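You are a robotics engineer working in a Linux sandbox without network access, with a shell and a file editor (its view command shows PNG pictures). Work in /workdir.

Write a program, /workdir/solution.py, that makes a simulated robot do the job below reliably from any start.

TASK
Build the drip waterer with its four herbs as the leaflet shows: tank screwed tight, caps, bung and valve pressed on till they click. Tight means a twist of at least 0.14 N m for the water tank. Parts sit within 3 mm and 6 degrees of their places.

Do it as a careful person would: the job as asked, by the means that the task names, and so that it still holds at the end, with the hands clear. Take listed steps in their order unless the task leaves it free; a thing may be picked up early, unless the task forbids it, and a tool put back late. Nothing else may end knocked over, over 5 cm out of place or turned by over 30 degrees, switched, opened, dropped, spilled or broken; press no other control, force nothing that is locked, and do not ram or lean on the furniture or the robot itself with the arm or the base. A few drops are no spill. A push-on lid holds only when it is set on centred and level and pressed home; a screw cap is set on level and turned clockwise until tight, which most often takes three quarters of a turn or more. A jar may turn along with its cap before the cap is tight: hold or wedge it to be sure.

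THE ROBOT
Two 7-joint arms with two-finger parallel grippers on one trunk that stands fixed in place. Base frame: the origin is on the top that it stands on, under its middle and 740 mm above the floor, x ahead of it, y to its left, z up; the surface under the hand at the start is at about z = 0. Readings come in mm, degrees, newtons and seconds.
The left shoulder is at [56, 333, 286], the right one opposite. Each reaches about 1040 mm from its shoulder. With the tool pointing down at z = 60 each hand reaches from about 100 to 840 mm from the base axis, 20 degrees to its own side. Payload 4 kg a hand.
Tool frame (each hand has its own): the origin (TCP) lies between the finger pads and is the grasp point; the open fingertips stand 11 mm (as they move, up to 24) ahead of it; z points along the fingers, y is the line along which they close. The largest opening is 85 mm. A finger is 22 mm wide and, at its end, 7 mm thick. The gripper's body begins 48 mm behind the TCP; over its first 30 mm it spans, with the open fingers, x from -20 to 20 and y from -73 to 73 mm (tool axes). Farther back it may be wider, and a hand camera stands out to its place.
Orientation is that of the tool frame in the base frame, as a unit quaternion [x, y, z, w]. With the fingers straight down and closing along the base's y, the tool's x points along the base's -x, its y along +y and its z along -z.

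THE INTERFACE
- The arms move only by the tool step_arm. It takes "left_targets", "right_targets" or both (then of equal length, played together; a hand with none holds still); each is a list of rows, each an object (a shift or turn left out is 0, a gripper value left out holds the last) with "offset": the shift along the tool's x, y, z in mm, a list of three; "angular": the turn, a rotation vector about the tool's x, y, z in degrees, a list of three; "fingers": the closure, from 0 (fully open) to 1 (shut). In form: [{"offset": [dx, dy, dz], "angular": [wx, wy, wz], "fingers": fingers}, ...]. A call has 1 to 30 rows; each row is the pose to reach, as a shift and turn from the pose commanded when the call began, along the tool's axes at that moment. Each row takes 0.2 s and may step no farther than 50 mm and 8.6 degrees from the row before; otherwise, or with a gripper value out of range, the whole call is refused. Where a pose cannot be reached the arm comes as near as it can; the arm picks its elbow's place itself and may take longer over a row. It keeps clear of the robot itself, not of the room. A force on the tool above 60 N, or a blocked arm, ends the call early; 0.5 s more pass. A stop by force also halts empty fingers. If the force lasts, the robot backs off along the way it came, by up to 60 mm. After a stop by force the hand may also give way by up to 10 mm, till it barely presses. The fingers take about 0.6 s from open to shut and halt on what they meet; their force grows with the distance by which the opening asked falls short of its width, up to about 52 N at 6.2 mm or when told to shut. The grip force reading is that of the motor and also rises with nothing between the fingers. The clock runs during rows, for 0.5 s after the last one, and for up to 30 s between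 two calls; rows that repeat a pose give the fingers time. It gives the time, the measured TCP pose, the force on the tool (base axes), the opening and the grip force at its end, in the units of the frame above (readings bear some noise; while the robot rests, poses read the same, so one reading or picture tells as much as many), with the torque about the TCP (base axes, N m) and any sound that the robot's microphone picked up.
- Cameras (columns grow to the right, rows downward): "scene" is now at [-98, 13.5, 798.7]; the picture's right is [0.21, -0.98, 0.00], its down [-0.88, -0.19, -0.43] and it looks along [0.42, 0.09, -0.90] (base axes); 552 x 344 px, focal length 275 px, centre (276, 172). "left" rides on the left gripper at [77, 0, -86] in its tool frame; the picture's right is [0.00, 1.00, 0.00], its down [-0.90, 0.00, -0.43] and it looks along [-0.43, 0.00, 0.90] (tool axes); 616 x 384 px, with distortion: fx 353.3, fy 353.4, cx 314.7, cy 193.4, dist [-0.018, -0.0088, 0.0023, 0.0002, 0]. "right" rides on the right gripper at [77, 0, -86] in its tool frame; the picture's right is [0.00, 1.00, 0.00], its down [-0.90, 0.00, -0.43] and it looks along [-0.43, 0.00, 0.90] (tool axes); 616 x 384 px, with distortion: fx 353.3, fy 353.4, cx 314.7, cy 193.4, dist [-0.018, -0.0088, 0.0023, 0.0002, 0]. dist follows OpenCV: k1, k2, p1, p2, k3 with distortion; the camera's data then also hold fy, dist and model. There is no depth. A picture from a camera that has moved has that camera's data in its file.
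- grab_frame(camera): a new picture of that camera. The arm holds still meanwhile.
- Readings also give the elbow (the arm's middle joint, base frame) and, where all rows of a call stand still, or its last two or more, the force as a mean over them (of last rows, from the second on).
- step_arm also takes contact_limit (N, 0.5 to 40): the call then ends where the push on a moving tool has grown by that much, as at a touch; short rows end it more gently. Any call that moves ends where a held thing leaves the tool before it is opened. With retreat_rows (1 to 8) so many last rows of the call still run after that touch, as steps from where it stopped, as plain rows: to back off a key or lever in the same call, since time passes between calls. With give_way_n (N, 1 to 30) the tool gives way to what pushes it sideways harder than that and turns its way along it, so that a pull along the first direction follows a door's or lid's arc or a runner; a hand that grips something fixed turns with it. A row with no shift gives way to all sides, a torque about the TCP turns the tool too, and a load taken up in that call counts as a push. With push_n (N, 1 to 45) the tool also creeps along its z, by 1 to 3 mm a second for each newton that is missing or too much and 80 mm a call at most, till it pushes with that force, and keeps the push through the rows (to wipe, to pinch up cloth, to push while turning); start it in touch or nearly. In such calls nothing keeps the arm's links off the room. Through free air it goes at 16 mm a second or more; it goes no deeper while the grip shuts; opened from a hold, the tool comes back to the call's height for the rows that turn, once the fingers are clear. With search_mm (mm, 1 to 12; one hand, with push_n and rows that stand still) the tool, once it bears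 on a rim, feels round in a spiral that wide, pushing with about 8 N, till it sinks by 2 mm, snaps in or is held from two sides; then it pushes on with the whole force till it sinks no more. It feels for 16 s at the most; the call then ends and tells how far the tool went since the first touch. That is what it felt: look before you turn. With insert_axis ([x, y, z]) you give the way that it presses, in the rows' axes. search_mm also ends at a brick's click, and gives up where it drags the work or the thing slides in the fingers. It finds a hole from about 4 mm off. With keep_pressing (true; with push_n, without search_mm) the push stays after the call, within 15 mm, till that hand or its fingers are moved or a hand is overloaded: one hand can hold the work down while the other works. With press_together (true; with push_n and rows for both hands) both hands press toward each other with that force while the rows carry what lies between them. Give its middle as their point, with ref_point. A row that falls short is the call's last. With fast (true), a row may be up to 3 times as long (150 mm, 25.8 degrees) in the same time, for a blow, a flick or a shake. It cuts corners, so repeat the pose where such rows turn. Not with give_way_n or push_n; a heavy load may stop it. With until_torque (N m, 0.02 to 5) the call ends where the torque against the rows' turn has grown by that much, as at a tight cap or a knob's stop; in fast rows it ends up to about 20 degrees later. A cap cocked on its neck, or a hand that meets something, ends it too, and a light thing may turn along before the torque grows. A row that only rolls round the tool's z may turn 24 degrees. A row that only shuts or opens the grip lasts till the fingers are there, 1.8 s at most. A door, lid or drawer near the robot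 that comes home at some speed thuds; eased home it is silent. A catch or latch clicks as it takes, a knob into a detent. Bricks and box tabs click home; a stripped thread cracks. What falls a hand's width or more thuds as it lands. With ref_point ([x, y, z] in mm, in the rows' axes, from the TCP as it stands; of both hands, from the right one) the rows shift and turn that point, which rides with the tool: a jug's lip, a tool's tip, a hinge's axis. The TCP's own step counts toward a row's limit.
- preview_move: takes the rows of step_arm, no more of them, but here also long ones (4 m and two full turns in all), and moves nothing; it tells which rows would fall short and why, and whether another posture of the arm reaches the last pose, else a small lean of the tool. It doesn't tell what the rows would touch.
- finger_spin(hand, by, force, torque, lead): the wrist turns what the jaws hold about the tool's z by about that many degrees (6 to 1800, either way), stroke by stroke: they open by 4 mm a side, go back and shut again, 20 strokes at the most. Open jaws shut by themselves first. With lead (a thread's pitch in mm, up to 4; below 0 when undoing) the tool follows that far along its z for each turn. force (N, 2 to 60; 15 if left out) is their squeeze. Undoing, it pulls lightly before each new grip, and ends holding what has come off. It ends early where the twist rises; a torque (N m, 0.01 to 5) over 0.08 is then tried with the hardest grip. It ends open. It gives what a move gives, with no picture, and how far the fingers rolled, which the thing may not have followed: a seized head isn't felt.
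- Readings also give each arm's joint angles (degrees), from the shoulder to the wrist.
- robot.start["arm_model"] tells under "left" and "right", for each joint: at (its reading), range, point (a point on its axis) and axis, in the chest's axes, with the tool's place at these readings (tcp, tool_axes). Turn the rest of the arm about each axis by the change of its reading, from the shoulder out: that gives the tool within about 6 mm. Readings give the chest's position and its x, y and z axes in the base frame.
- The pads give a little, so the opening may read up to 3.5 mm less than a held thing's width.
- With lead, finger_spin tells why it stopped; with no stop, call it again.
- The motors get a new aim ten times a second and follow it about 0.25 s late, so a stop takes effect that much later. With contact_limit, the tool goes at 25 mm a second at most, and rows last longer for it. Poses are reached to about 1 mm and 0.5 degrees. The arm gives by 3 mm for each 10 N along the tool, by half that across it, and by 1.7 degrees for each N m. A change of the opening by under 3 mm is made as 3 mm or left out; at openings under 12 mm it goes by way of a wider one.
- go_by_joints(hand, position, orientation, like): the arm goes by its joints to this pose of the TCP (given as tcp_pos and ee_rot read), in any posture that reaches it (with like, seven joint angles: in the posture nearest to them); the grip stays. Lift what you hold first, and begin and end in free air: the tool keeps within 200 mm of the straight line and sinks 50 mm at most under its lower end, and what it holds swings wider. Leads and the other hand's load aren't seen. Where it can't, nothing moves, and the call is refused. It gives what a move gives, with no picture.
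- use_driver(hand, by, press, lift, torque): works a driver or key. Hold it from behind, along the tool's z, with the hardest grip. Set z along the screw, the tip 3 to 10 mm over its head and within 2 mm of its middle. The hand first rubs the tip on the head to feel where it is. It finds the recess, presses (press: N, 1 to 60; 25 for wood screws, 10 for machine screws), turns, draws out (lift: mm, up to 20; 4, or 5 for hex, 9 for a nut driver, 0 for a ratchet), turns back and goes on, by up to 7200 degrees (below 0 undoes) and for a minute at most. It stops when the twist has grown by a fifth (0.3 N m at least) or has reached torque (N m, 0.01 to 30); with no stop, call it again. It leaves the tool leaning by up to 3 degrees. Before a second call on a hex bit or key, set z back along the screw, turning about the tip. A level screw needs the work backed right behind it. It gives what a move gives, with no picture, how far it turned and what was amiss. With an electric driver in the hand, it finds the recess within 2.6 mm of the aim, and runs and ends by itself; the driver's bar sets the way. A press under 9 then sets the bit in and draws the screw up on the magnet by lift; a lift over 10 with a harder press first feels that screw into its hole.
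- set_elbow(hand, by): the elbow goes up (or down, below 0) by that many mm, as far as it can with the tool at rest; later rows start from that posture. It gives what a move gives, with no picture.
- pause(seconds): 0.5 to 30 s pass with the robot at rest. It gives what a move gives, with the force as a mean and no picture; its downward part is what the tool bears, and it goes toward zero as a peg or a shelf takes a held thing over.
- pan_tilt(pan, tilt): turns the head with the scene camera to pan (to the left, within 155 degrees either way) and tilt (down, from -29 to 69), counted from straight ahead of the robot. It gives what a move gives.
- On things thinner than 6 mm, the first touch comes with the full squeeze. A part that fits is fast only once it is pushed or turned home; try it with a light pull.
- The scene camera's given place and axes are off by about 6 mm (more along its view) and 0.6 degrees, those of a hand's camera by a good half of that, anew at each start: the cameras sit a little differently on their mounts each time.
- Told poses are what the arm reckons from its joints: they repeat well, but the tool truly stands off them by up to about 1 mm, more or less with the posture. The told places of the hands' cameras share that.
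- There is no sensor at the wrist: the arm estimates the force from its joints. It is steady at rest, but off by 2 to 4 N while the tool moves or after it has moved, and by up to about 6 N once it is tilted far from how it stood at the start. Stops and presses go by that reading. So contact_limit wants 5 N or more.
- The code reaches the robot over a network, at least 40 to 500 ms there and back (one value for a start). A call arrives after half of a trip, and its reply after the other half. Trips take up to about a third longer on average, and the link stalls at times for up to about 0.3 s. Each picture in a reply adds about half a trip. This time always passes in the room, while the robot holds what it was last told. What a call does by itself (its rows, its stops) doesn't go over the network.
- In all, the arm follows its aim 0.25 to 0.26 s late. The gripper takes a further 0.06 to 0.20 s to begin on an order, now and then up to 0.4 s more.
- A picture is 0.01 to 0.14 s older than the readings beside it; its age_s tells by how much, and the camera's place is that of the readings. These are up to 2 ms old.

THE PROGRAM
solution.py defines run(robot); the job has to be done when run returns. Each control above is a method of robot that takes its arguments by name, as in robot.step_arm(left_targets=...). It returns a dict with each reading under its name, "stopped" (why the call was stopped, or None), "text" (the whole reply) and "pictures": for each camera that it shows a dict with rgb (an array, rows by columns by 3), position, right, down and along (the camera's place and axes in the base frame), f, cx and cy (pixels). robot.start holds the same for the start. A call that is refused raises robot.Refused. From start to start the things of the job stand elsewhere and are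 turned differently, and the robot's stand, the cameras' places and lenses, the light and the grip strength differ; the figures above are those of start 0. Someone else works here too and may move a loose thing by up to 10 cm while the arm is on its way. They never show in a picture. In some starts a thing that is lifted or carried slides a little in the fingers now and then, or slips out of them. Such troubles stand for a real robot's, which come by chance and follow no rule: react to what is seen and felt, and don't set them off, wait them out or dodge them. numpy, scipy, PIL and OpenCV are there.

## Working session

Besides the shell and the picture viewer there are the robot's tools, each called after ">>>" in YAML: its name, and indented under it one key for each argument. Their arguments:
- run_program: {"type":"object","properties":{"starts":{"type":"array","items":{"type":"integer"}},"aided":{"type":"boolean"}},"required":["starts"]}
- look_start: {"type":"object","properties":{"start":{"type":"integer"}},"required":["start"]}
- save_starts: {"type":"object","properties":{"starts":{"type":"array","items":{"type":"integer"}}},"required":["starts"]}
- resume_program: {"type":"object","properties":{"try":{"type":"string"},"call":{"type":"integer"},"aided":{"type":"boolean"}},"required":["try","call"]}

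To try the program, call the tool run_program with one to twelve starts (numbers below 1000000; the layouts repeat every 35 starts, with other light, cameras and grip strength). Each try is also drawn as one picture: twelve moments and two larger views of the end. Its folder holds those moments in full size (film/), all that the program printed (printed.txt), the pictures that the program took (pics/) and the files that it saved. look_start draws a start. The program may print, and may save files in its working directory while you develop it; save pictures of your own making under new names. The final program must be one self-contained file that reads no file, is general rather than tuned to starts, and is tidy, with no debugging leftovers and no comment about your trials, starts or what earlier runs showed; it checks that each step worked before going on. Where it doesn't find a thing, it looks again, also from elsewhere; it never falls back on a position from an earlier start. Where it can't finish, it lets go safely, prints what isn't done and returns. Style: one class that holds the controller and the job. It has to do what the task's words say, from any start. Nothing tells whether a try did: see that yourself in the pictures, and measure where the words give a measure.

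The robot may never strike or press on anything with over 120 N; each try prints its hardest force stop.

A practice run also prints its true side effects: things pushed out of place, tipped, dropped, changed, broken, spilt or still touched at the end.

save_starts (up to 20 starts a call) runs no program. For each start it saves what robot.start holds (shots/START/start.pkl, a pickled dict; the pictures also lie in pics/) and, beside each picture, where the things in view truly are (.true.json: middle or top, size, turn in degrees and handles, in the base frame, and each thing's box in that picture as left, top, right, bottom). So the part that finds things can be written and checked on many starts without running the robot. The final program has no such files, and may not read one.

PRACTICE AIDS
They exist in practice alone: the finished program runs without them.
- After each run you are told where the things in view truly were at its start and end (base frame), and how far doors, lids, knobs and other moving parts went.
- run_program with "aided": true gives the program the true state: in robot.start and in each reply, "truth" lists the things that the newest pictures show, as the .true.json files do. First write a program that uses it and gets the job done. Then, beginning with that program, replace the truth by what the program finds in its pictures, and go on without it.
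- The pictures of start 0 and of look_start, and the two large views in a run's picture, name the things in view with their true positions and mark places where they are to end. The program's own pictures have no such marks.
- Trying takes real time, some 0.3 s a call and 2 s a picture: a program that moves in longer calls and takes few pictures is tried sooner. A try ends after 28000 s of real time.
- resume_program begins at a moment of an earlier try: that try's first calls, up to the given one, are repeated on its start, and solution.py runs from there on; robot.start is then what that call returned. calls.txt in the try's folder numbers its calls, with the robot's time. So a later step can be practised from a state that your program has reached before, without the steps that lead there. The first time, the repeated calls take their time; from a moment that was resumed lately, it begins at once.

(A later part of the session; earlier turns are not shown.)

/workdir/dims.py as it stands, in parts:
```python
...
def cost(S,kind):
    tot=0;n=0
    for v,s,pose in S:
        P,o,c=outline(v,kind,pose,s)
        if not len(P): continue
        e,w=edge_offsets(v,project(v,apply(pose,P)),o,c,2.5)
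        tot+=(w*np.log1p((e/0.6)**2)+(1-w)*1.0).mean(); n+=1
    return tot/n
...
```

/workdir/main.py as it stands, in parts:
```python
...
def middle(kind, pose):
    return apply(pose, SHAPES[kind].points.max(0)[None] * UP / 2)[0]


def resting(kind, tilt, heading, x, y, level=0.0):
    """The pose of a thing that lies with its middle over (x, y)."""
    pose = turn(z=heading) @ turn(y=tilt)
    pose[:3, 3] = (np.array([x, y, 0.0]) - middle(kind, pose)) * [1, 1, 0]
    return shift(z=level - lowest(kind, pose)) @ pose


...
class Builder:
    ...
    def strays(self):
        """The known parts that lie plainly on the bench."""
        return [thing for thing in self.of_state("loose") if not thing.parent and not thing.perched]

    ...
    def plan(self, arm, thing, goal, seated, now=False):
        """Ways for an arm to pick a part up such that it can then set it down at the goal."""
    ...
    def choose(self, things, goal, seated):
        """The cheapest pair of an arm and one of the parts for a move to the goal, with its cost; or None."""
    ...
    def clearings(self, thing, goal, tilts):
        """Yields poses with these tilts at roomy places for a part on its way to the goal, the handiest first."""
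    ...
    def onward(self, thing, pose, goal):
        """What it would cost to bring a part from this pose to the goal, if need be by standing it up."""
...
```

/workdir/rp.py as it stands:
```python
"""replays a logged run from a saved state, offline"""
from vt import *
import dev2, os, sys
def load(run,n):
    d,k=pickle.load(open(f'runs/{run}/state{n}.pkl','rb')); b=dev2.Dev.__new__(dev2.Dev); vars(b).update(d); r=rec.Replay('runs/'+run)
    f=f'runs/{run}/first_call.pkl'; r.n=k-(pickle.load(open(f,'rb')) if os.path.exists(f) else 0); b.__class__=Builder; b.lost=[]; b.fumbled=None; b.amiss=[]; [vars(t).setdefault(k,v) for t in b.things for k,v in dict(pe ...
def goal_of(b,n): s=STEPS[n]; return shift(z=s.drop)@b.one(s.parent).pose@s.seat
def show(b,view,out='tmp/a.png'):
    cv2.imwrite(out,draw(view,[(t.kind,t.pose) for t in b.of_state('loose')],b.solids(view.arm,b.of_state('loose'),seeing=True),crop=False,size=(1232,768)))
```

>>> resume_program:
  try: "049_start82"
  call: 422
  aided: true

```text
start 82: the program ran to its end; ended at 3493 s after 1162 calls; force stops 0; side effects: none; picture: runs/051_start82/film.png
truly, at the start (base frame, mm): waterer base middle [294.0, 54.0, 22.0], turned -89.0 degrees; square post middle [462.0, -255.0, 79.0], turned -90.0 degrees; pipe cross middle [252.0, 316.0, 21.0], turned -28.0 degrees; potted herb middle [22.0, -205.0, 42.0], turned -167.0 degrees; dripper middle [263.0, -170.0, 6.0], turned -22.0 degrees; potted herb middle [207.0, -101.0, 42.0], turned -4.0 degrees; dripper middle [496.0, -222.0, 6.0], turned 161.0 degrees; potted herb middle [362.0, -101.0, 42.0], turned 166.0 degrees; dripper middle [352.0, -304.0, 6.0], turned -178.0 degrees; potted herb middle [59.0, -97.0, 42.0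], turned -8.0 degrees; dripper middle [359.0, -231.0, 6.0], turned 15.0 degrees; tank strainer middle [396.0, 326.0, 16.0], turned -84.0 degrees; tank lid middle [415.0, 219.0, 15.0], turned -98.0 degrees; dripper cap middle [350.0, -410.0, 10.0], turned -7.0 degrees; dripper cap middle [210.0, -280.0, 10.0], turned 56.0 degrees; dripper cap middle [269.0, -246.0, 10.0], turned 90.0 degrees
truly, at the end (base frame, mm): waterer base middle [294.0, 54.0, 22.0], turned -89.0 degrees; dripper middle [577.0, -282.0, 6.0], turned -90.0 degrees; dripper cap middle [210.0, -280.0, 10.0], turned 56.0 degrees; dripper cap middle [269.0, -246.0, 10.0], turned 90.0 degrees; dripper cap middle [207.0, -172.0, 10.0], turned -68.0 degrees; air valve middle [602.0, -380.0, 9.0], turned -90.0 degrees
FAILED 10  [('dripper', (6.0, 86), 'P')]
```

```bash
cd /workdir; R=$(ls -d runs/05*_start82 | tail -1); grep "nudge\|Trying\|FOUND\|^== \|examine\|perched\|pick \|confirm.*\(dripper\|valve\)" $R/log.txt | cut -c1-140; grep -h "== 18" -A40 $R/log.txt | grep "pressed\|snap\|picked"|cut -c1-100
```

```text
== 10 dripper call 422 t 756.2 cpu 1
  examine dripper [ 466.2 -253.5   22.2] 427
    perched [ 497.1 -222.2    7.9] 86 support 0.99 | t 781.6 left [451.5, -145.8, 190.7] F [-0.1, -0.4, 1.3] M [-0.02, -0.06, 0.03] o 85.2
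  FOUND dripper [ 497.1 -222.2    7.9] 86 perched true ([496.0, -222.0, 6.0], 86) 434
  [436] confirm dripper sup 1.00 n 34 ch [-0.3  0.1 -0.2 -0.  -0.   0. ] at [ 496.9 -222.     6.9] err [0.9 0.  0.9] (161.0, 86)
  confirm 436 True dripper [ 497.1 -222.1    7.1] 84 [0.3 0.9] ([496.0, -222.0, 6.0], 86)
  nudge dripper left [ 497. -222.] by [  4. -30.] tool [ 0.  0. -1.]
  [445] confirm dripper sup 0.90 n 41 ch [-0.2 -0.  -0.1  0.   0.  -0.3] at [ 496.4 -249.     6.4] err [1.4 0.  0.4] (159.0, 86)
  confirm 445 True dripper [ 496.5 -248.9    6.5] 83 [0.4 0.9] ([495.0, -249.0, 6.0], 86)
  pick right dripper [ 496.5 -248.9    6.5] ('to', array([ 328.4, -157.5,    4.3]), array([-1. ,  0. ,  0.1]))
  [462] confirm dripper sup 0.71 n 55 ch [ 1.3 -0.2 -0.2 -1.4  0.4 -3.1] at [ 497.4 -249.8    5.8] err [ 2.4 -0.8 -0.2] (159.0, 86)
  confirm 462 True dripper [ 496.1 -249.6    5.9] 87 [-0.4 -0.9] ([495.0, -249.0, 6.0], 86)
  nudge dripper right [ 496. -250.] by [-23. -55.] tool [-0.  0. -1.]
  [472] confirm dripper sup 0.76 n 21 ch [ 0.4  0.2  0.  -0.1  0.   0.8] at [ 481.8 -292.8    6.8] err [-10.2  11.2   0.8] (-177.0, 86)
  confirm 472 True dripper [ 481.3 -293.     6.8] 88 [-0.3 -1. ] ([492.0, -304.0, 6.0], 86)
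  nudge valve right [ 497. -316.] by [59.  8.] tool [ 0.3  0.  -0.9]
  confirm 482 False valve [ 544.9 -309.6    8.7] 90 [-0.9 -0.4] None
  pick right valve [ 527.7 -350.2    8.7] ('to', array([ 590. , -382.5,    8.7]), array([1., 0., 0.]))
  confirm 484 True valve [ 528.2 -349.6    8.7] 90 [-1.  -0.2] None
  pick right dripper [ 555.6 -317.     6.2] ('to', array([ 551.6, -282.5,    4.3]), array([1. , 0. , 0.1]))
  confirm 498 True dripper [ 554.  -316.1    6.2] 86 [0.5 0.9] ([554.0, -316.0, 6.0], 85)
  pick right dripper [ 577.5 -282.5    6.2] ('to', array([ 551.6, -282.5,    4.3]), array([1. , 0. , 0.1]))
  confirm 512 True dripper [ 577.4 -286.     6.2] 86 [ 1.  -0.1] ([577.0, -285.0, 6.0], 85)
  pick right dripper [ 577.5 -282.5    6.2] ('to', array([ 551.6, -282.5,    4.3]), array([1. , 0. , 0.1]))
  confirm 524 True dripper [ 577.4 -279.6    6.2] 86 [1.  0.1] ([577.0, -279.0, 6.0], 85)
  pick right dripper [ 577.5 -282.5    6.2] ('to', array([ 551.6, -282.5,    4.3]), array([1. , 0. , 0.1]))
  confirm 536 True dripper [ 577.9 -285.     6.2] 86 [ 1. -0.] ([578.0, -284.0, 6.0], 85)
  pick right dripper [ 577.5 -282.5    6.2] ('to', array([ 551.6, -282.5,    4.3]), array([1. , 0. , 0.1]))
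  confirm 548 True dripper [ 577.7 -280.3    6.2] 86 [1. 0.] ([578.0, -279.0, 6.0], 85)
  pick right dripper [ 577.5 -282.5    6.2] ('to', array([ 551.6, -282.5,    4.3]), array([1. , 0. , 0.1]))
  confirm 560 True dripper [ 578.  -282.8    6.2] 86 [1. 0.] ([578.0, -282.0, 6.0], 86)
Trying again, as no dripper could be picked up.
== 10 dripper call 569 t 1155.5 cpu 135
  pick right dripper [ 577.5 -282.5    6.2] ('to', array([ 551.6, -282.5,    4.3]), array([1. , 0. , 0.1]))
  confirm 572 True dripper [ 577.9 -282.8    6.2] 86 [ 1. -0.] ([578.0, -282.0, 6.0], 86)
  pick right dripper [ 577.5 -282.5    6.2] ('to', array([ 551.6, -282.5,    4.3]), array([1. , 0. , 0.1]))
  confirm 584 True dripper [ 577.9 -283.     6.2] 86 [ 1. -0.] ([578.0, -282.0, 6.0], 86)
  pick right dripper [ 577.5 -282.5    6.2] ('to', array([ 551.6, -282.5,    4.3]), array([1. , 0. , 0.1]))
  confirm 596 True dripper [ 577.6 -283.     6.2] 86 [ 1. -0.] ([578.0, -282.0, 6.0], 86)
  pick right dripper [ 577.5 -282.5    6.2] ('to', array([ 551.6, -282.5,    4.3]), array([1. , 0. , 0.1]))
  confirm 608 True dripper [ 578.  -282.8    6.2] 86 [ 1. -0.] ([578.0, -282.0, 6.0], 86)
  pick right dripper [ 577.5 -282.5    6.2] ('to', array([ 551.6, -282.5,    4.3]), array([1. , 0. , 0.1]))
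  confirm 620 True dripper [ 577.1 -283.1    6.2] 86 [ 1. -0.] ([577.0, -282.0, 6.0], 86)
  pick right dripper [ 577.5 -282.5    6.2] ('to', array([ 551.6, -282.5,    4.3]), array([1. , 0. , 0.1]))
  confirm 632 True dripper [ 578.4 -282.3    6.2] 86 [ 1. -0.] ([578.0, -282.0, 6.0], 86)
  pick right dripper [ 577.5 -282.5    6.2] ('to', array([ 551.6, -282.5,    4.3]), array([1. , 0. , 0.1]))
  confirm 644 True dripper [ 577.9 -283.1    6.2] 86 [ 1. -0.] ([578.0, -282.0, 6.0], 86)
  pick right dripper [ 577.5 -282.5    6.2] ('to', array([ 551.6, -282.5,    4.3]), array([1. , 0. , 0.1]))
  confirm 656 True dripper [ 578.  -282.3    6.2] 86 [ 1. -0.] ([578.0, -282.0, 6.0], 86)
  pick right dripper [ 577.5 -282.5    6.2] ('to', array([ 551.6, -282.5,    4.3]), array([1. , 0. , 0.1]))
  confirm 668 True dripper [ 577.9 -282.8    6.2] 86 [ 1. -0.] ([578.0, -282.0, 6.0], 86)
  pick right dripper [ 577.5 -282.5    6.2] ('to', array([ 551.6, -282.5,    4.3]), array([1. , 0. , 0.1]))
  confirm 680 True dripper [ 577.9 -283.1    6.2] 86 [ 1. -0.] ([578.0, -282.0, 6.0], 86)
  pick right dripper [ 577.5 -282.5    6.2] ('to', array([ 551.6, -282.5,    4.3]), array([1. , 0. , 0.1]))
  confirm 692 True dripper [ 578.3 -282.8    6.2] 86 [ 1. -0.] ([578.0, -282.0, 6.0], 86)
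  pick right dripper [ 577.5 -282.5    6.2] ('to', array([ 551.6, -282.5,    4.3]), array([1. , 0. , 0.1]))
  confirm 704 True dripper [ 578.1 -283.1    6.2] 86 [ 1. -0.] ([578.0, -282.0, 6.0], 86)
Trying again, as no dripper could be picked up.
== 10 dripper call 713 t 1476.7 cpu 232
  pick right dripper [ 577.5 -282.5    6.2] ('to', array([ 551.6, -282.5,    4.3]), array([1. , 0. , 0.1]))
  confirm 716 True dripper [ 577.4 -283.3    6.2] 86 [ 1. -0.] ([577.0, -282.0, 6.0], 86)
  pick right dripper [ 577.5 -282.5    6.2] ('to', array([ 551.6, -282.5,    4.3]), array([1. , 0. , 0.1]))
  confirm 728 True dripper [ 577.8 -283.4    6.2] 86 [1. 0.] ([578.0, -283.0, 6.0], 86)
  pick right dripper [ 577.5 -282.5    6.2] ('to', array([ 551.6, -282.5,    4.3]), array([1. , 0. , 0.1]))
  confirm 740 True dripper [ 578.8 -283.4    6.2] 86 [ 1. -0.] ([578.0, -283.0, 6.0], 86)
  pick right dripper [ 577.5 -282.5    6.2] ('to', array([ 551.6, -282.5,    4.3]), array([1. , 0. , 0.1]))
  confirm 752 True dripper [ 577.7 -283.4    6.2] 86 [ 1. -0.] ([578.0, -283.0, 6.0], 86)
  pick right dripper [ 577.5 -282.5    6.2] ('to', array([ 551.6, -282.5,    4.3]), array([1. , 0. , 0.1]))
  confirm 764 True dripper [ 575.4 -289.6    6.2] 86 [ 1.  -0.2] ([575.0, -289.0, 6.0], 85)
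  pick right dripper [ 577.5 -282.5    6.2] ('to', array([ 551.6, -282.5,    4.3]), array([1. , 0. , 0.1]))
  confirm 776 True dripper [ 577.5 -284.8    6.2] 86 [ 1. -0.] ([577.0, -284.0, 6.0], 85)
  pick right dripper [ 577.5 -282.5    6.2] ('to', array([ 551.6, -282.5,    4.3]), array([1. , 0. , 0.1]))
  confirm 788 True dripper [ 578.1 -280.2    6.2] 86 [1. 0.] ([578.0, -279.0, 6.0], 85)
  pick right dripper [ 577.5 -282.5    6.2] ('to', array([ 551.6, -282.5,    4.3]), array([1. , 0. , 0.1]))
  confirm 800 True dripper [ 578.  -286.2    6.2] 86 [ 1.  -0.1] ([578.0, -285.0, 6.0], 85)
  pick right dripper [ 577.5 -282.5    6.2] ('to', array([ 551.6, -282.5,    4.3]), array([1. , 0. , 0.1]))
  confirm 812 True dripper [ 577.5 -277.2    6.2] 86 [1.  0.1] ([578.0, -276.0, 6.0], 86)
  pick right dripper [ 577.5 -282.5    6.2] ('to', array([ 551.6, -282.5,    4.3]), array([1. , 0. , 0.1]))
  confirm 824 True dripper [ 578.1 -282.5    6.2] 86 [ 1. -0.] ([578.0, -282.0, 6.0], 86)
  pick right dripper [ 577.5 -282.5    6.2] ('to', array([ 551.6, -282.5,    4.3]), array([1. , 0. , 0.1]))
  confirm 836 True dripper [ 577.4 -283.1    6.2] 86 [ 1. -0.] ([577.0, -282.0, 6.0], 86)
  pick right dripper [ 577.5 -282.5    6.2] ('to', array([ 551.6, -282.5,    4.3]), array([1. , 0. , 0.1]))
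  confirm 848 True dripper [ 577.9 -282.4    6.2] 86 [ 1. -0.] ([578.0, -282.0, 6.0], 86)
Trying again, as no dripper could be picked up.
== 10 dripper call 857 t 1796.8 cpu 328
  pick right dripper [ 577.5 -282.5    6.2] ('to', array([ 551.6, -282.5,    4.3]), array([1. , 0. , 0.1]))
  confirm 860 True dripper [ 578.3 -282.8    6.2] 86 [ 1. -0.] ([578.0, -282.0, 6.0], 86)
  pick right dripper [ 577.5 -282.5    6.2] ('to', array([ 551.6, -282.5,    4.3]), array([1. , 0. , 0.1]))
  confirm 872 True dripper [ 578.2 -283.4    6.2] 86 [ 1. -0.] ([578.0, -282.0, 6.0], 86)
  pick right dripper [ 577.5 -282.5    6.2] ('to', array([ 551.6, -282.5,    4.3]), array([1. , 0. , 0.1]))
  confirm 884 True dripper [ 577.7 -283.1    6.2] 86 [ 1. -0.] ([578.0, -283.0, 6.0], 86)
  pick right dripper [ 577.5 -282.5    6.2] ('to', array([ 551.6, -282.5,    4.3]), array([1. , 0. , 0.1]))
  confirm 896 True dripper [ 577.7 -282.7    6.2] 86 [ 1. -0.] ([578.0, -282.0, 6.0], 86)
  pick right dripper [ 577.5 -282.5    6.2] ('to', array([ 551.6, -282.5,    4.3]), array([1. , 0. , 0.1]))
  confirm 908 True dripper [ 577.1 -282.1    6.2] 86 [ 1. -0.] ([577.0, -281.0, 6.0], 86)
  pick right dripper [ 577.5 -282.5    6.2] ('to', array([ 551.6, -282.5,    4.3]), array([1. , 0. , 0.1]))
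  confirm 920 True dripper [ 577.9 -283.1    6.2] 86 [ 1. -0.] ([578.0, -282.0, 6.0], 86)
  pick right dripper [ 577.5 -282.5    6.2] ('to', array([ 551.6, -282.5,    4.3]), array([1. , 0. , 0.1]))
  confirm 932 True dripper [ 577.8 -282.5    6.2] 86 [ 1. -0.] ([577.0, -282.0, 6.0], 86)
  pick right dripper [ 577.5 -282.5    6.2] ('to', array([ 551.6, -282.5,    4.3]), array([1. , 0. , 0.1]))
  confirm 944 True dripper [ 577.1 -283.5    6.2] 86 [ 1. -0.] ([577.0, -283.0, 6.0], 86)
  pick right dripper [ 577.5 -282.5    6.2] ('to', array([ 551.6, -282.5,    4.3]), array([1. , 0. , 0.1]))
  confirm 956 True dripper [ 578.4 -283.7    6.2] 86 [ 1. -0.] ([578.0, -283.0, 6.0], 86)
  pick right dripper [ 577.5 -282.5    6.2] ('to', array([ 551.6, -282.5,    4.3]), array([1. , 0. , 0.1]))
  confirm 968 True dripper [ 578.3 -282.4    6.2] 86 [1. 0.] ([578.0, -282.0, 6.0], 86)
  pick right dripper [ 577.5 -282.5    6.2] ('to', array([ 551.6, -282.5,    4.3]), array([1. , 0. , 0.1]))
  confirm 980 True dripper [ 577.2 -282.8    6.2] 86 [ 1. -0.] ([577.0, -282.0, 6.0], 86)
  pick right dripper [ 577.5 -282.5    6.2] ('to', array([ 551.6, -282.5,    4.3]), array([1. , 0. , 0.1]))
  confirm 992 True dripper [ 577.9 -283.8    6.2] 86 [1. 0.] ([578.0, -283.0, 6.0], 86)
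Trying again, as no dripper could be picked up.
== 10 dripper call 1001 t 2128.7 cpu 435
  pick right dripper [ 577.5 -282.5    6.2] ('to', array([ 551.6, -282.5,    4.3]), array([1. , 0. , 0.1]))
  confirm 1004 True dripper [ 575.2 -283.5    6.2] 86 [ 1. -0.] ([569.0, -283.0, 6.0], 85)
  pick right dripper [ 577.5 -282.5    6.2] ('to', array([ 551.6, -282.5,    4.3]), array([1. , 0. , 0.1]))
  confirm 1016 True dripper [ 579.3 -283.     6.2] 86 [1. 0.] ([579.0, -282.0, 6.0], 86)
  pick right dripper [ 577.5 -282.5    6.2] ('to', array([ 551.6, -282.5,    4.3]), array([1. , 0. , 0.1]))
  confirm 1028 True dripper [ 578.4 -282.3    6.2] 86 [ 1. -0.] ([578.0, -282.0, 6.0], 86)
  pick right dripper [ 577.5 -282.5    6.2] ('to', array([ 551.6, -282.5,    4.3]), array([1. , 0. , 0.1]))
  confirm 1040 True dripper [ 577.6 -282.7    6.2] 86 [ 1. -0.] ([578.0, -282.0, 6.0], 86)
  pick right dripper [ 577.5 -282.5    6.2] ('to', array([ 551.6, -282.5,    4.3]), array([1. , 0. , 0.1]))
  confirm 1052 True dripper [ 578.1 -282.9    6.2] 86 [ 1. -0.] ([578.0, -282.0, 6.0], 86)
  pick right dripper [ 577.5 -282.5    6.2] ('to', array([ 551.6, -282.5,    4.3]), array([1. , 0. , 0.1]))
  confirm 1064 True dripper [ 578.2 -283.5    6.2] 86 [1. 0.] ([578.0, -282.0, 6.0], 86)
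  pick right dripper [ 577.5 -282.5    6.2] ('to', array([ 551.6, -282.5,    4.3]), array([1. , 0. , 0.1]))
  confirm 1076 True dripper [ 578.8 -283.4    6.2] 86 [ 1. -0.] ([578.0, -283.0, 6.0], 86)
  pick right dripper [ 577.5 -282.5    6.2] ('to', array([ 551.6, -282.5,    4.3]), array([1. , 0. , 0.1]))
  confirm 1088 True dripper [ 577.6 -282.9    6.2] 86 [ 1. -0.] ([577.0, -282.0, 6.0], 86)
  pick right dripper [ 577.5 -282.5    6.2] ('to', array([ 551.6, -282.5,    4.3]), array([1. , 0. , 0.1]))
  confirm 1100 True dripper [ 578.  -282.4    6.2] 86 [ 1. -0.] ([578.0, -282.0, 6.0], 86)
  pick right dripper [ 577.5 -282.5    6.2] ('to', array([ 551.6, -282.5,    4.3]), array([1. , 0. , 0.1]))
  confirm 1112 True dripper [ 577.4 -283.3    6.2] 86 [ 1. -0.] ([577.0, -282.0, 6.0], 86)
  pick right dripper [ 577.5 -282.5    6.2] ('to', array([ 551.6, -282.5,    4.3]), array([1. , 0. , 0.1]))
  confirm 1124 True dripper [ 578.  -282.8    6.2] 86 [ 1. -0.] ([578.0, -282.0, 6.0], 86)
  pick right dripper [ 577.5 -282.5    6.2] ('to', array([ 551.6, -282.5,    4.3]), array([1. , 0. , 0.1]))
  confirm 1136 True dripper [ 577.8 -283.     6.2] 86 [ 1. -0.] ([578.0, -282.0, 6.0], 86)
Trying again, as no dripper could be picked up.
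== 10 dripper call 1145 t 2462.4 cpu 546
  pick right dripper [ 577.5 -282.5    6.2] ('to', array([ 551.6, -282.5,    4.3]), array([1. , 0. , 0.1]))
  confirm 1148 True dripper [ 577.7 -282.5    6.2] 86 [ 1. -0.] ([578.0, -282.0, 6.0], 86)
  pick right dripper [ 577.5 -282.5    6.2] ('to', array([ 551.6, -282.5,    4.3]), array([1. , 0. , 0.1]))
  confirm 1160 True dripper [ 577.8 -283.     6.2] 86 [ 1. -0.] ([578.0, -282.0, 6.0], 86)
  pick right dripper [ 577.5 -282.5    6.2] ('to', array([ 551.6, -282.5,    4.3]), array([1. , 0. , 0.1]))
  confirm 1172 True dripper [ 577.7 -282.6    6.2] 86 [ 1. -0.] ([577.0, -282.0, 6.0], 86)
  pick right dripper [ 577.5 -282.5    6.2] ('to', array([ 551.6, -282.5,    4.3]), array([1. , 0. , 0.1]))
  confirm 1184 True dripper [ 577.9 -283.1    6.2] 86 [ 1. -0.] ([578.0, -282.0, 6.0], 86)
  pick right dripper [ 577.5 -282.5    6.2] ('to', array([ 551.6, -282.5,    4.3]), array([1. , 0. , 0.1]))
  confirm 1196 True dripper [ 577.7 -282.4    6.2] 86 [ 1. -0.] ([577.0, -281.0, 6.0], 86)
  pick right dripper [ 577.5 -282.5    6.2] ('to', array([ 551.6, -282.5,    4.3]), array([1. , 0. , 0.1]))
  confirm 1208 True dripper [ 578.3 -283.4    6.2] 86 [ 1. -0.] ([578.0, -283.0, 6.0], 86)
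  pick right dripper [ 577.5 -282.5    6.2] ('to', array([ 551.6, -282.5,    4.3]), array([1. , 0. , 0.1]))
  confirm 1220 True dripper [ 577.9 -284.2    6.2] 86 [ 1. -0.] ([578.0, -283.0, 6.0], 86)
  pick right dripper [ 577.5 -282.5    6.2] ('to', array([ 551.6, -282.5,    4.3]), array([1. , 0. , 0.1]))
  confirm 1232 True dripper [ 577.9 -282.9    6.2] 86 [ 1. -0.] ([577.0, -282.0, 6.0], 86)
  pick right dripper [ 577.5 -282.5    6.2] ('to', array([ 551.6, -282.5,    4.3]), array([1. , 0. , 0.1]))
  confirm 1244 True dripper [ 578.1 -283.2    6.2] 86 [ 1. -0.] ([578.0, -282.0, 6.0], 86)
  pick right dripper [ 577.5 -282.5    6.2] ('to', array([ 551.6, -282.5,    4.3]), array([1. , 0. , 0.1]))
  confirm 1256 True dripper [ 577.9 -283.5    6.2] 86 [ 1. -0.] ([578.0, -283.0, 6.0], 86)
  pick right dripper [ 577.5 -282.5    6.2] ('to', array([ 551.6, -282.5,    4.3]), array([1. , 0. , 0.1]))
  confirm 1268 True dripper [ 577.9 -282.6    6.2] 86 [ 1. -0.] ([578.0, -282.0, 6.0], 86)
  pick right dripper [ 577.5 -282.5    6.2] ('to', array([ 551.6, -282.5,    4.3]), array([1. , 0. , 0.1]))
  confirm 1280 True dripper [ 577.2 -282.4    6.2] 86 [ 1. -0.] ([577.0, -282.0, 6.0], 86)
Trying again, as no dripper could be picked up.
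== 10 dripper call 1289 t 2804.4 cpu 663
  pick right dripper [ 577.5 -282.5    6.2] ('to', array([ 551.6, -282.5,    4.3]), array([1. , 0. , 0.1]))
  confirm 1292 True dripper [ 577.7 -282.5    6.2] 86 [ 1. -0.] ([577.0, -282.0, 6.0], 86)
  pick right dripper [ 577.5 -282.5    6.2] ('to', array([ 551.6, -282.5,    4.3]), array([1. , 0. , 0.1]))
  confirm 1304 True dripper [ 578.  -282.8    6.2] 86 [ 1. -0.] ([578.0, -282.0, 6.0], 86)
  pick right dripper [ 577.5 -282.5    6.2] ('to', array([ 551.6, -282.5,    4.3]), array([1. , 0. , 0.1]))
  confirm 1316 True dripper [ 577.8 -282.6    6.2] 86 [ 1. -0.] ([578.0, -282.0, 6.0], 86)
  pick right dripper [ 577.5 -282.5    6.2] ('to', array([ 551.6, -282.5,    4.3]), array([1. , 0. , 0.1]))
  confirm 1328 True dripper [ 577.8 -283.1    6.2] 86 [ 1. -0.] ([578.0, -282.0, 6.0], 86)
  pick right dripper [ 577.5 -282.5    6.2] ('to', array([ 551.6, -282.5,    4.3]), array([1. , 0. , 0.1]))
  confirm 1340 True dripper [ 578.1 -282.5    6.2] 86 [ 1. -0.] ([578.0, -282.0, 6.0], 86)
  pick right dripper [ 577.5 -282.5    6.2] ('to', array([ 551.6, -282.5,    4.3]), array([1. , 0. , 0.1]))
  confirm 1352 True dripper [ 577.6 -283.3    6.2] 86 [ 1. -0.] ([577.0, -283.0, 6.0], 86)
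  pick right dripper [ 577.5 -282.5    6.2] ('to', array([ 551.6, -282.5,    4.3]), array([1. , 0. , 0.1]))
  confirm 1364 True dripper [ 577.1 -284.     6.2] 86 [ 1. -0.] ([577.0, -283.0, 6.0], 86)
  pick right dripper [ 577.5 -282.5    6.2] ('to', array([ 551.6, -282.5,    4.3]), array([1. , 0. , 0.1]))
  confirm 1376 True dripper [ 578.2 -283.6    6.2] 86 [ 1. -0.] ([578.0, -283.0, 6.0], 86)
  pick right dripper [ 577.5 -282.5    6.2] ('to', array([ 551.6, -282.5,    4.3]), array([1. , 0. , 0.1]))
  confirm 1388 True dripper [ 578.2 -282.5    6.2] 86 [ 1. -0.] ([578.0, -282.0, 6.0], 86)
  pick right dripper [ 577.5 -282.5    6.2] ('to', array([ 551.6, -282.5,    4.3]), array([1. , 0. , 0.1]))
  confirm 1400 True dripper [ 578.3 -283.     6.2] 86 [ 1. -0.] ([578.0, -282.0, 6.0], 86)
  pick right dripper [ 577.5 -282.5    6.2] ('to', array([ 551.6, -282.5,    4.3]), array([1. , 0. , 0.1]))
  confirm 1412 True dripper [ 577.4 -282.9    6.2] 86 [ 1. -0.] ([577.0, -282.0, 6.0], 86)
  pick right dripper [ 577.5 -282.5    6.2] ('to', array([ 551.6, -282.5,    4.3]), array([1. , 0. , 0.1]))
  confirm 1424 True dripper [ 577.7 -282.8    6.2] 86 [ 1. -0.] ([578.0, -282.0, 6.0], 86)
Trying again, as no dripper could be picked up.
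== 10 dripper call 1433 t 3145.5 cpu 781
  pick right dripper [ 577.5 -282.5    6.2] ('to', array([ 551.6, -282.5,    4.3]), array([1. , 0. , 0.1]))
  confirm 1436 True dripper [ 578.1 -283.4    6.2] 86 [1. 0.] ([578.0, -283.0, 6.0], 86)
  pick right dripper [ 577.5 -282.5    6.2] ('to', array([ 551.6, -282.5,    4.3]), array([1. , 0. , 0.1]))
  confirm 1448 True dripper [ 578.3 -282.3    6.2] 86 [ 1. -0.] ([578.0, -281.0, 6.0], 86)
  pick right dripper [ 577.5 -282.5    6.2] ('to', array([ 551.6, -282.5,    4.3]), array([1. , 0. , 0.1]))
  confirm 1460 True dripper [ 577.8 -282.8    6.2] 86 [ 1. -0.] ([578.0, -282.0, 6.0], 86)
  pick right dripper [ 577.5 -282.5    6.2] ('to', array([ 551.6, -282.5,    4.3]), array([1. , 0. , 0.1]))
  confirm 1472 True dripper [ 577.6 -283.1    6.2] 86 [ 1. -0.] ([578.0, -282.0, 6.0], 86)
  pick right dripper [ 577.5 -282.5    6.2] ('to', array([ 551.6, -282.5,    4.3]), array([1. , 0. , 0.1]))
  confirm 1484 True dripper [ 578.  -283.6    6.2] 86 [ 1. -0.] ([578.0, -283.0, 6.0], 86)
  pick right dripper [ 577.5 -282.5    6.2] ('to', array([ 551.6, -282.5,    4.3]), array([1. , 0. , 0.1]))
  confirm 1496 True dripper [ 578.2 -283.3    6.2] 86 [ 1. -0.] ([578.0, -283.0, 6.0], 86)
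  pick right dripper [ 577.5 -282.5    6.2] ('to', array([ 551.6, -282.5,    4.3]), array([1. , 0. , 0.1]))
  confirm 1508 True dripper [ 577.8 -283.2    6.2] 86 [ 1. -0.] ([578.0, -282.0, 6.0], 86)
  pick right dripper [ 577.5 -282.5    6.2] ('to', array([ 551.6, -282.5,    4.3]), array([1. , 0. , 0.1]))
  confirm 1520 True dripper [ 577.8 -282.9    6.2] 86 [ 1. -0.] ([577.0, -282.0, 6.0], 86)
  pick right dripper [ 577.5 -282.5    6.2] ('to', array([ 551.6, -282.5,    4.3]), array([1. , 0. , 0.1]))
  confirm 1532 True dripper [ 578.1 -283.     6.2] 86 [ 1. -0.] ([578.0, -282.0, 6.0], 86)
  pick right dripper [ 577.5 -282.5    6.2] ('to', array([ 551.6, -282.5,    4.3]), array([1. , 0. , 0.1]))
  confirm 1544 True dripper [ 578.2 -282.9    6.2] 86 [ 1. -0.] ([578.0, -282.0, 6.0], 86)
  pick right dripper [ 577.5 -282.5    6.2] ('to', array([ 551.6, -282.5,    4.3]), array([1. , 0. , 0.1]))
  confirm 1556 True dripper [ 577.7 -283.2    6.2] 86 [ 1. -0.] ([578.0, -283.0, 6.0], 86)
  pick right dripper [ 577.5 -282.5    6.2] ('to', array([ 551.6, -282.5,    4.3]), array([1. , 0. , 0.1]))
  confirm 1568 True dripper [ 578.1 -282.9    6.2] 86 [ 1. -0.] ([578.0, -282.0, 6.0], 86)
Trying again, as no dripper could be picked up.
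```

```bash
cd /workdir; cat > t100.py <<'E'
from rp import *
b=load('049_start82',10); goal=goal_of(b,10); print(goal[:3,3],[(t.kind,middle(t.kind,t.pose)[:2].round().tolist()) for t in b.strays()])
t=b.add('dripper',resting('dripper',86,0,577.5,-282.5),'loose')
for arm in b.arms.values():
    w=b.plan(arm,t,goal,True); print(arm.hand,w and w.cost.min())
for k,pose in enumerate(b.clearings(t,goal,(86,))):
    c=b.choose([t],pose,False); print(middle('dripper',pose)[:2],pose[:2,2].round(),c and (round(c[0]),c[1].hand),round(b.onward(t,pose,goal)))
    if k>14: break
E
OMP_NUM_THREADS=1 python3 t100.py; sed -n '/pick right dripper \[ 555.6/,+14p' runs/051_start82/log.txt | cut -c1-150
```

```text
[355.5  -1.6 153.7] [('tank', [508.0, 409.0]), ('strainer', [396.0, 328.0]), ('lid', [415.0, 219.0]), ('cap', [351.0, -411.0]), ('cap', [210.0, -282.0]), ('cap', [271.0, -246.0]), ('cap', [208.0, -173.0]), ('valve', [496.0, -316.0])]
right 45.36452504277414
left None
[ 577.5 -257.5] [1. 0.] (20, 'left') 58
[ 577.5 -257.5] [0. 1.] (24, 'right') 55
[ 577.5 -257.5] [-1.  0.] (27, 'right') 32
[ 577.5 -257.5] [-0. -1.] (24, 'right') 54
[ 302.5 -157.5] [1. 0.] (24, 'left') 36
[ 302.5 -157.5] [0. 1.] (26, 'left') 36
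[ 302.5 -157.5] [-1.  0.] (28, 'right') 35
[ 302.5 -157.5] [-0. -1.] (27, 'left') 41
[ 577.5 -357.5] [1. 0.] (20, 'right') 57
[ 577.5 -357.5] [0. 1.] (25, 'right') 50
[ 577.5 -357.5] [-1.  0.] (27, 'right') 49
[ 577.5 -357.5] [-0. -1.] (23, 'right') 58
[ 302.5 -332.5] [1. 0.] (34, 'right') 46
[ 302.5 -332.5] [0. 1.] (42, 'right') 34
[ 302.5 -332.5] [-1.  0.] (33, 'right') 46
[ 302.5 -332.5] [-0. -1.] (23, 'left') 69
  pick right dripper [ 555.6 -317.     6.2] ('to', array([ 551.6, -282.5,    4.3]), array([1. , 0. , 0.1]))
  confirm 498 True dripper [ 554.  -316.1    6.2] 86 [0.5 0.9] ([554.0, -316.0, 6.0], 85)
   picked True o 14.8 tilt 4
  [504] fit_held dripper sup 1.00 n 81 ch [-0.3 -0.2  0.1  0.   0.1 -0.4] at [ 577.6 -283.3   55.4] err [-0.4 -0.3 -0.6] (-101.0, 85)
  [504] held dripper slide [-0.3 -0.2  0.1  0.   0.1 -0.4] err [-0.4 -0.3 -0.6] 85
  pick right dripper [ 577.5 -282.5    6.2] ('to', array([ 551.6, -282.5,    4.3]), array([1. , 0. , 0.1]))
  confirm 512 True dripper [ 577.4 -286.     6.2] 86 [ 1.  -0.1] ([577.0, -285.0, 6.0], 85)
   picked True o 14.8 tilt 4
  [518] fit_held dripper sup 0.96 n 49 ch [-0.5 -0.  -0.  -0.  -0.3  0. ] at [ 577.2 -282.2   55.8] err [-0.8 -0.2  0.8] (-93.0, 85)
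  [518] held dripper slide [-0.5 -0.  -0.  -0.  -0.3  0. ] err [-0.8 -0.2  0.8] 85
  pick right dripper [ 577.5 -282.5    6.2] ('to', array([ 551.6, -282.5,    4.3]), array([1. , 0. , 0.1]))
  confirm 524 True dripper [ 577.4 -279.6    6.2] 86 [1.  0.1] ([577.0, -279.0, 6.0], 85)
   picked True o 14.8 tilt 4
  [530] fit_held dripper sup 0.90 n 48 ch [-1.2 -0.1 -0.2  0.   0.3  0.1] at [ 576.3 -281.1   55.8] err [-0.7 -0.1 -0.2] (-100.0, 86)
  [530] held dripper slide [-1.3 -0.1 -0.2  0.   0.3  0.1] err [-0.7 -0.1 -0.2] 86
```

```bash
cd /workdir && ls && wc -l src/*.py && ls runs | tail -30
```

```text
__pycache__
aided.py
build.py
col.py
colv.py
data.py
dev.py
dev2.py
dev3.py
dev4.py
dev5.py
dev6.py
dims.py
e1.py
e2.py
e3.py
e4.py
e5.py
e6.py
e7.py
e8.py
ed.py
exp1.py
exp2.py
exp3.py
exp4.py
exp5.py
exp6.py
exp7.py
exp8.py
final.py
hard.py
held.py
kin.py
lg.sh
lib0.py
m_base.py
main.py
mock.py
mont.py
off.py
p1.py
p2.py
p3.py
p4.py
pf.py
pg.py
ph.py
pics
rec.py
rp.py
runs
shots
solution.py
src
st.py
start0
sv.py
t1.py
t10.py
t100.py
t11.py
t12.py
t13.py
t14.py
t15.py
t16.py
t17.py
t18.py
t19.py
t2.py
t20.py
t21.py
t22.py
t23.py
t24.py
t25.py
t26.py
t27.py
t28.py
t29.py
t3.py
t30.py
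t31.py
t32.py
t33.py
t34.py
t35.py
t36.py
t37.py
t38.py
t39.py
t4.py
t40.py
t41.py
t42.py
t43.py
t44.py
t45.py
t46.py
t47.py
t48.py
t49.py
t5.py
t50.py
t51.py
t52.py
t53.py
t54.py
t55.py
t56.py
t6.py
t60.py
t61.py
t62.py
t63.py
t64.py
t65.py
t66.py
t7.py
t70.py
t71.py
t72.py
t73.py
t74.py
t75.py
t76.py
t77.py
t78.py
t8.py
t80.py
t81.py
t82.py
t83.py
t84.py
t85.py
t86.py
t87.py
t88.py
t89.py
t9.py
t90.py
t91.py
t92.py
t93.py
t94.py
t95.py
t96.py
t97.py
t98.py
t99.py
t_room.py
tmp
tr.py
vt.py
   194 src/a_geom.py
   170 src/b_kit.py
   400 src/c_see.py
   321 src/d_arm.py
   123 src/e_look.py
   236 src/f_find.py
   160 src/g_handle.py
   394 src/h_job.py
  1998 total
043_start93
044_start102
045_start102
046_start102
047_start0
047_start1
047_start2
047_start3
047_start4
047_start5
048_start104
048_start105
048_start106
048_start107
048_start108
048_start109
048_start110
048_start111
048_start112
048_start113
048_start114
048_start115
049_start111
049_start113
049_start115
049_start67
049_start82
049_start84
050_start111
051_start82
```

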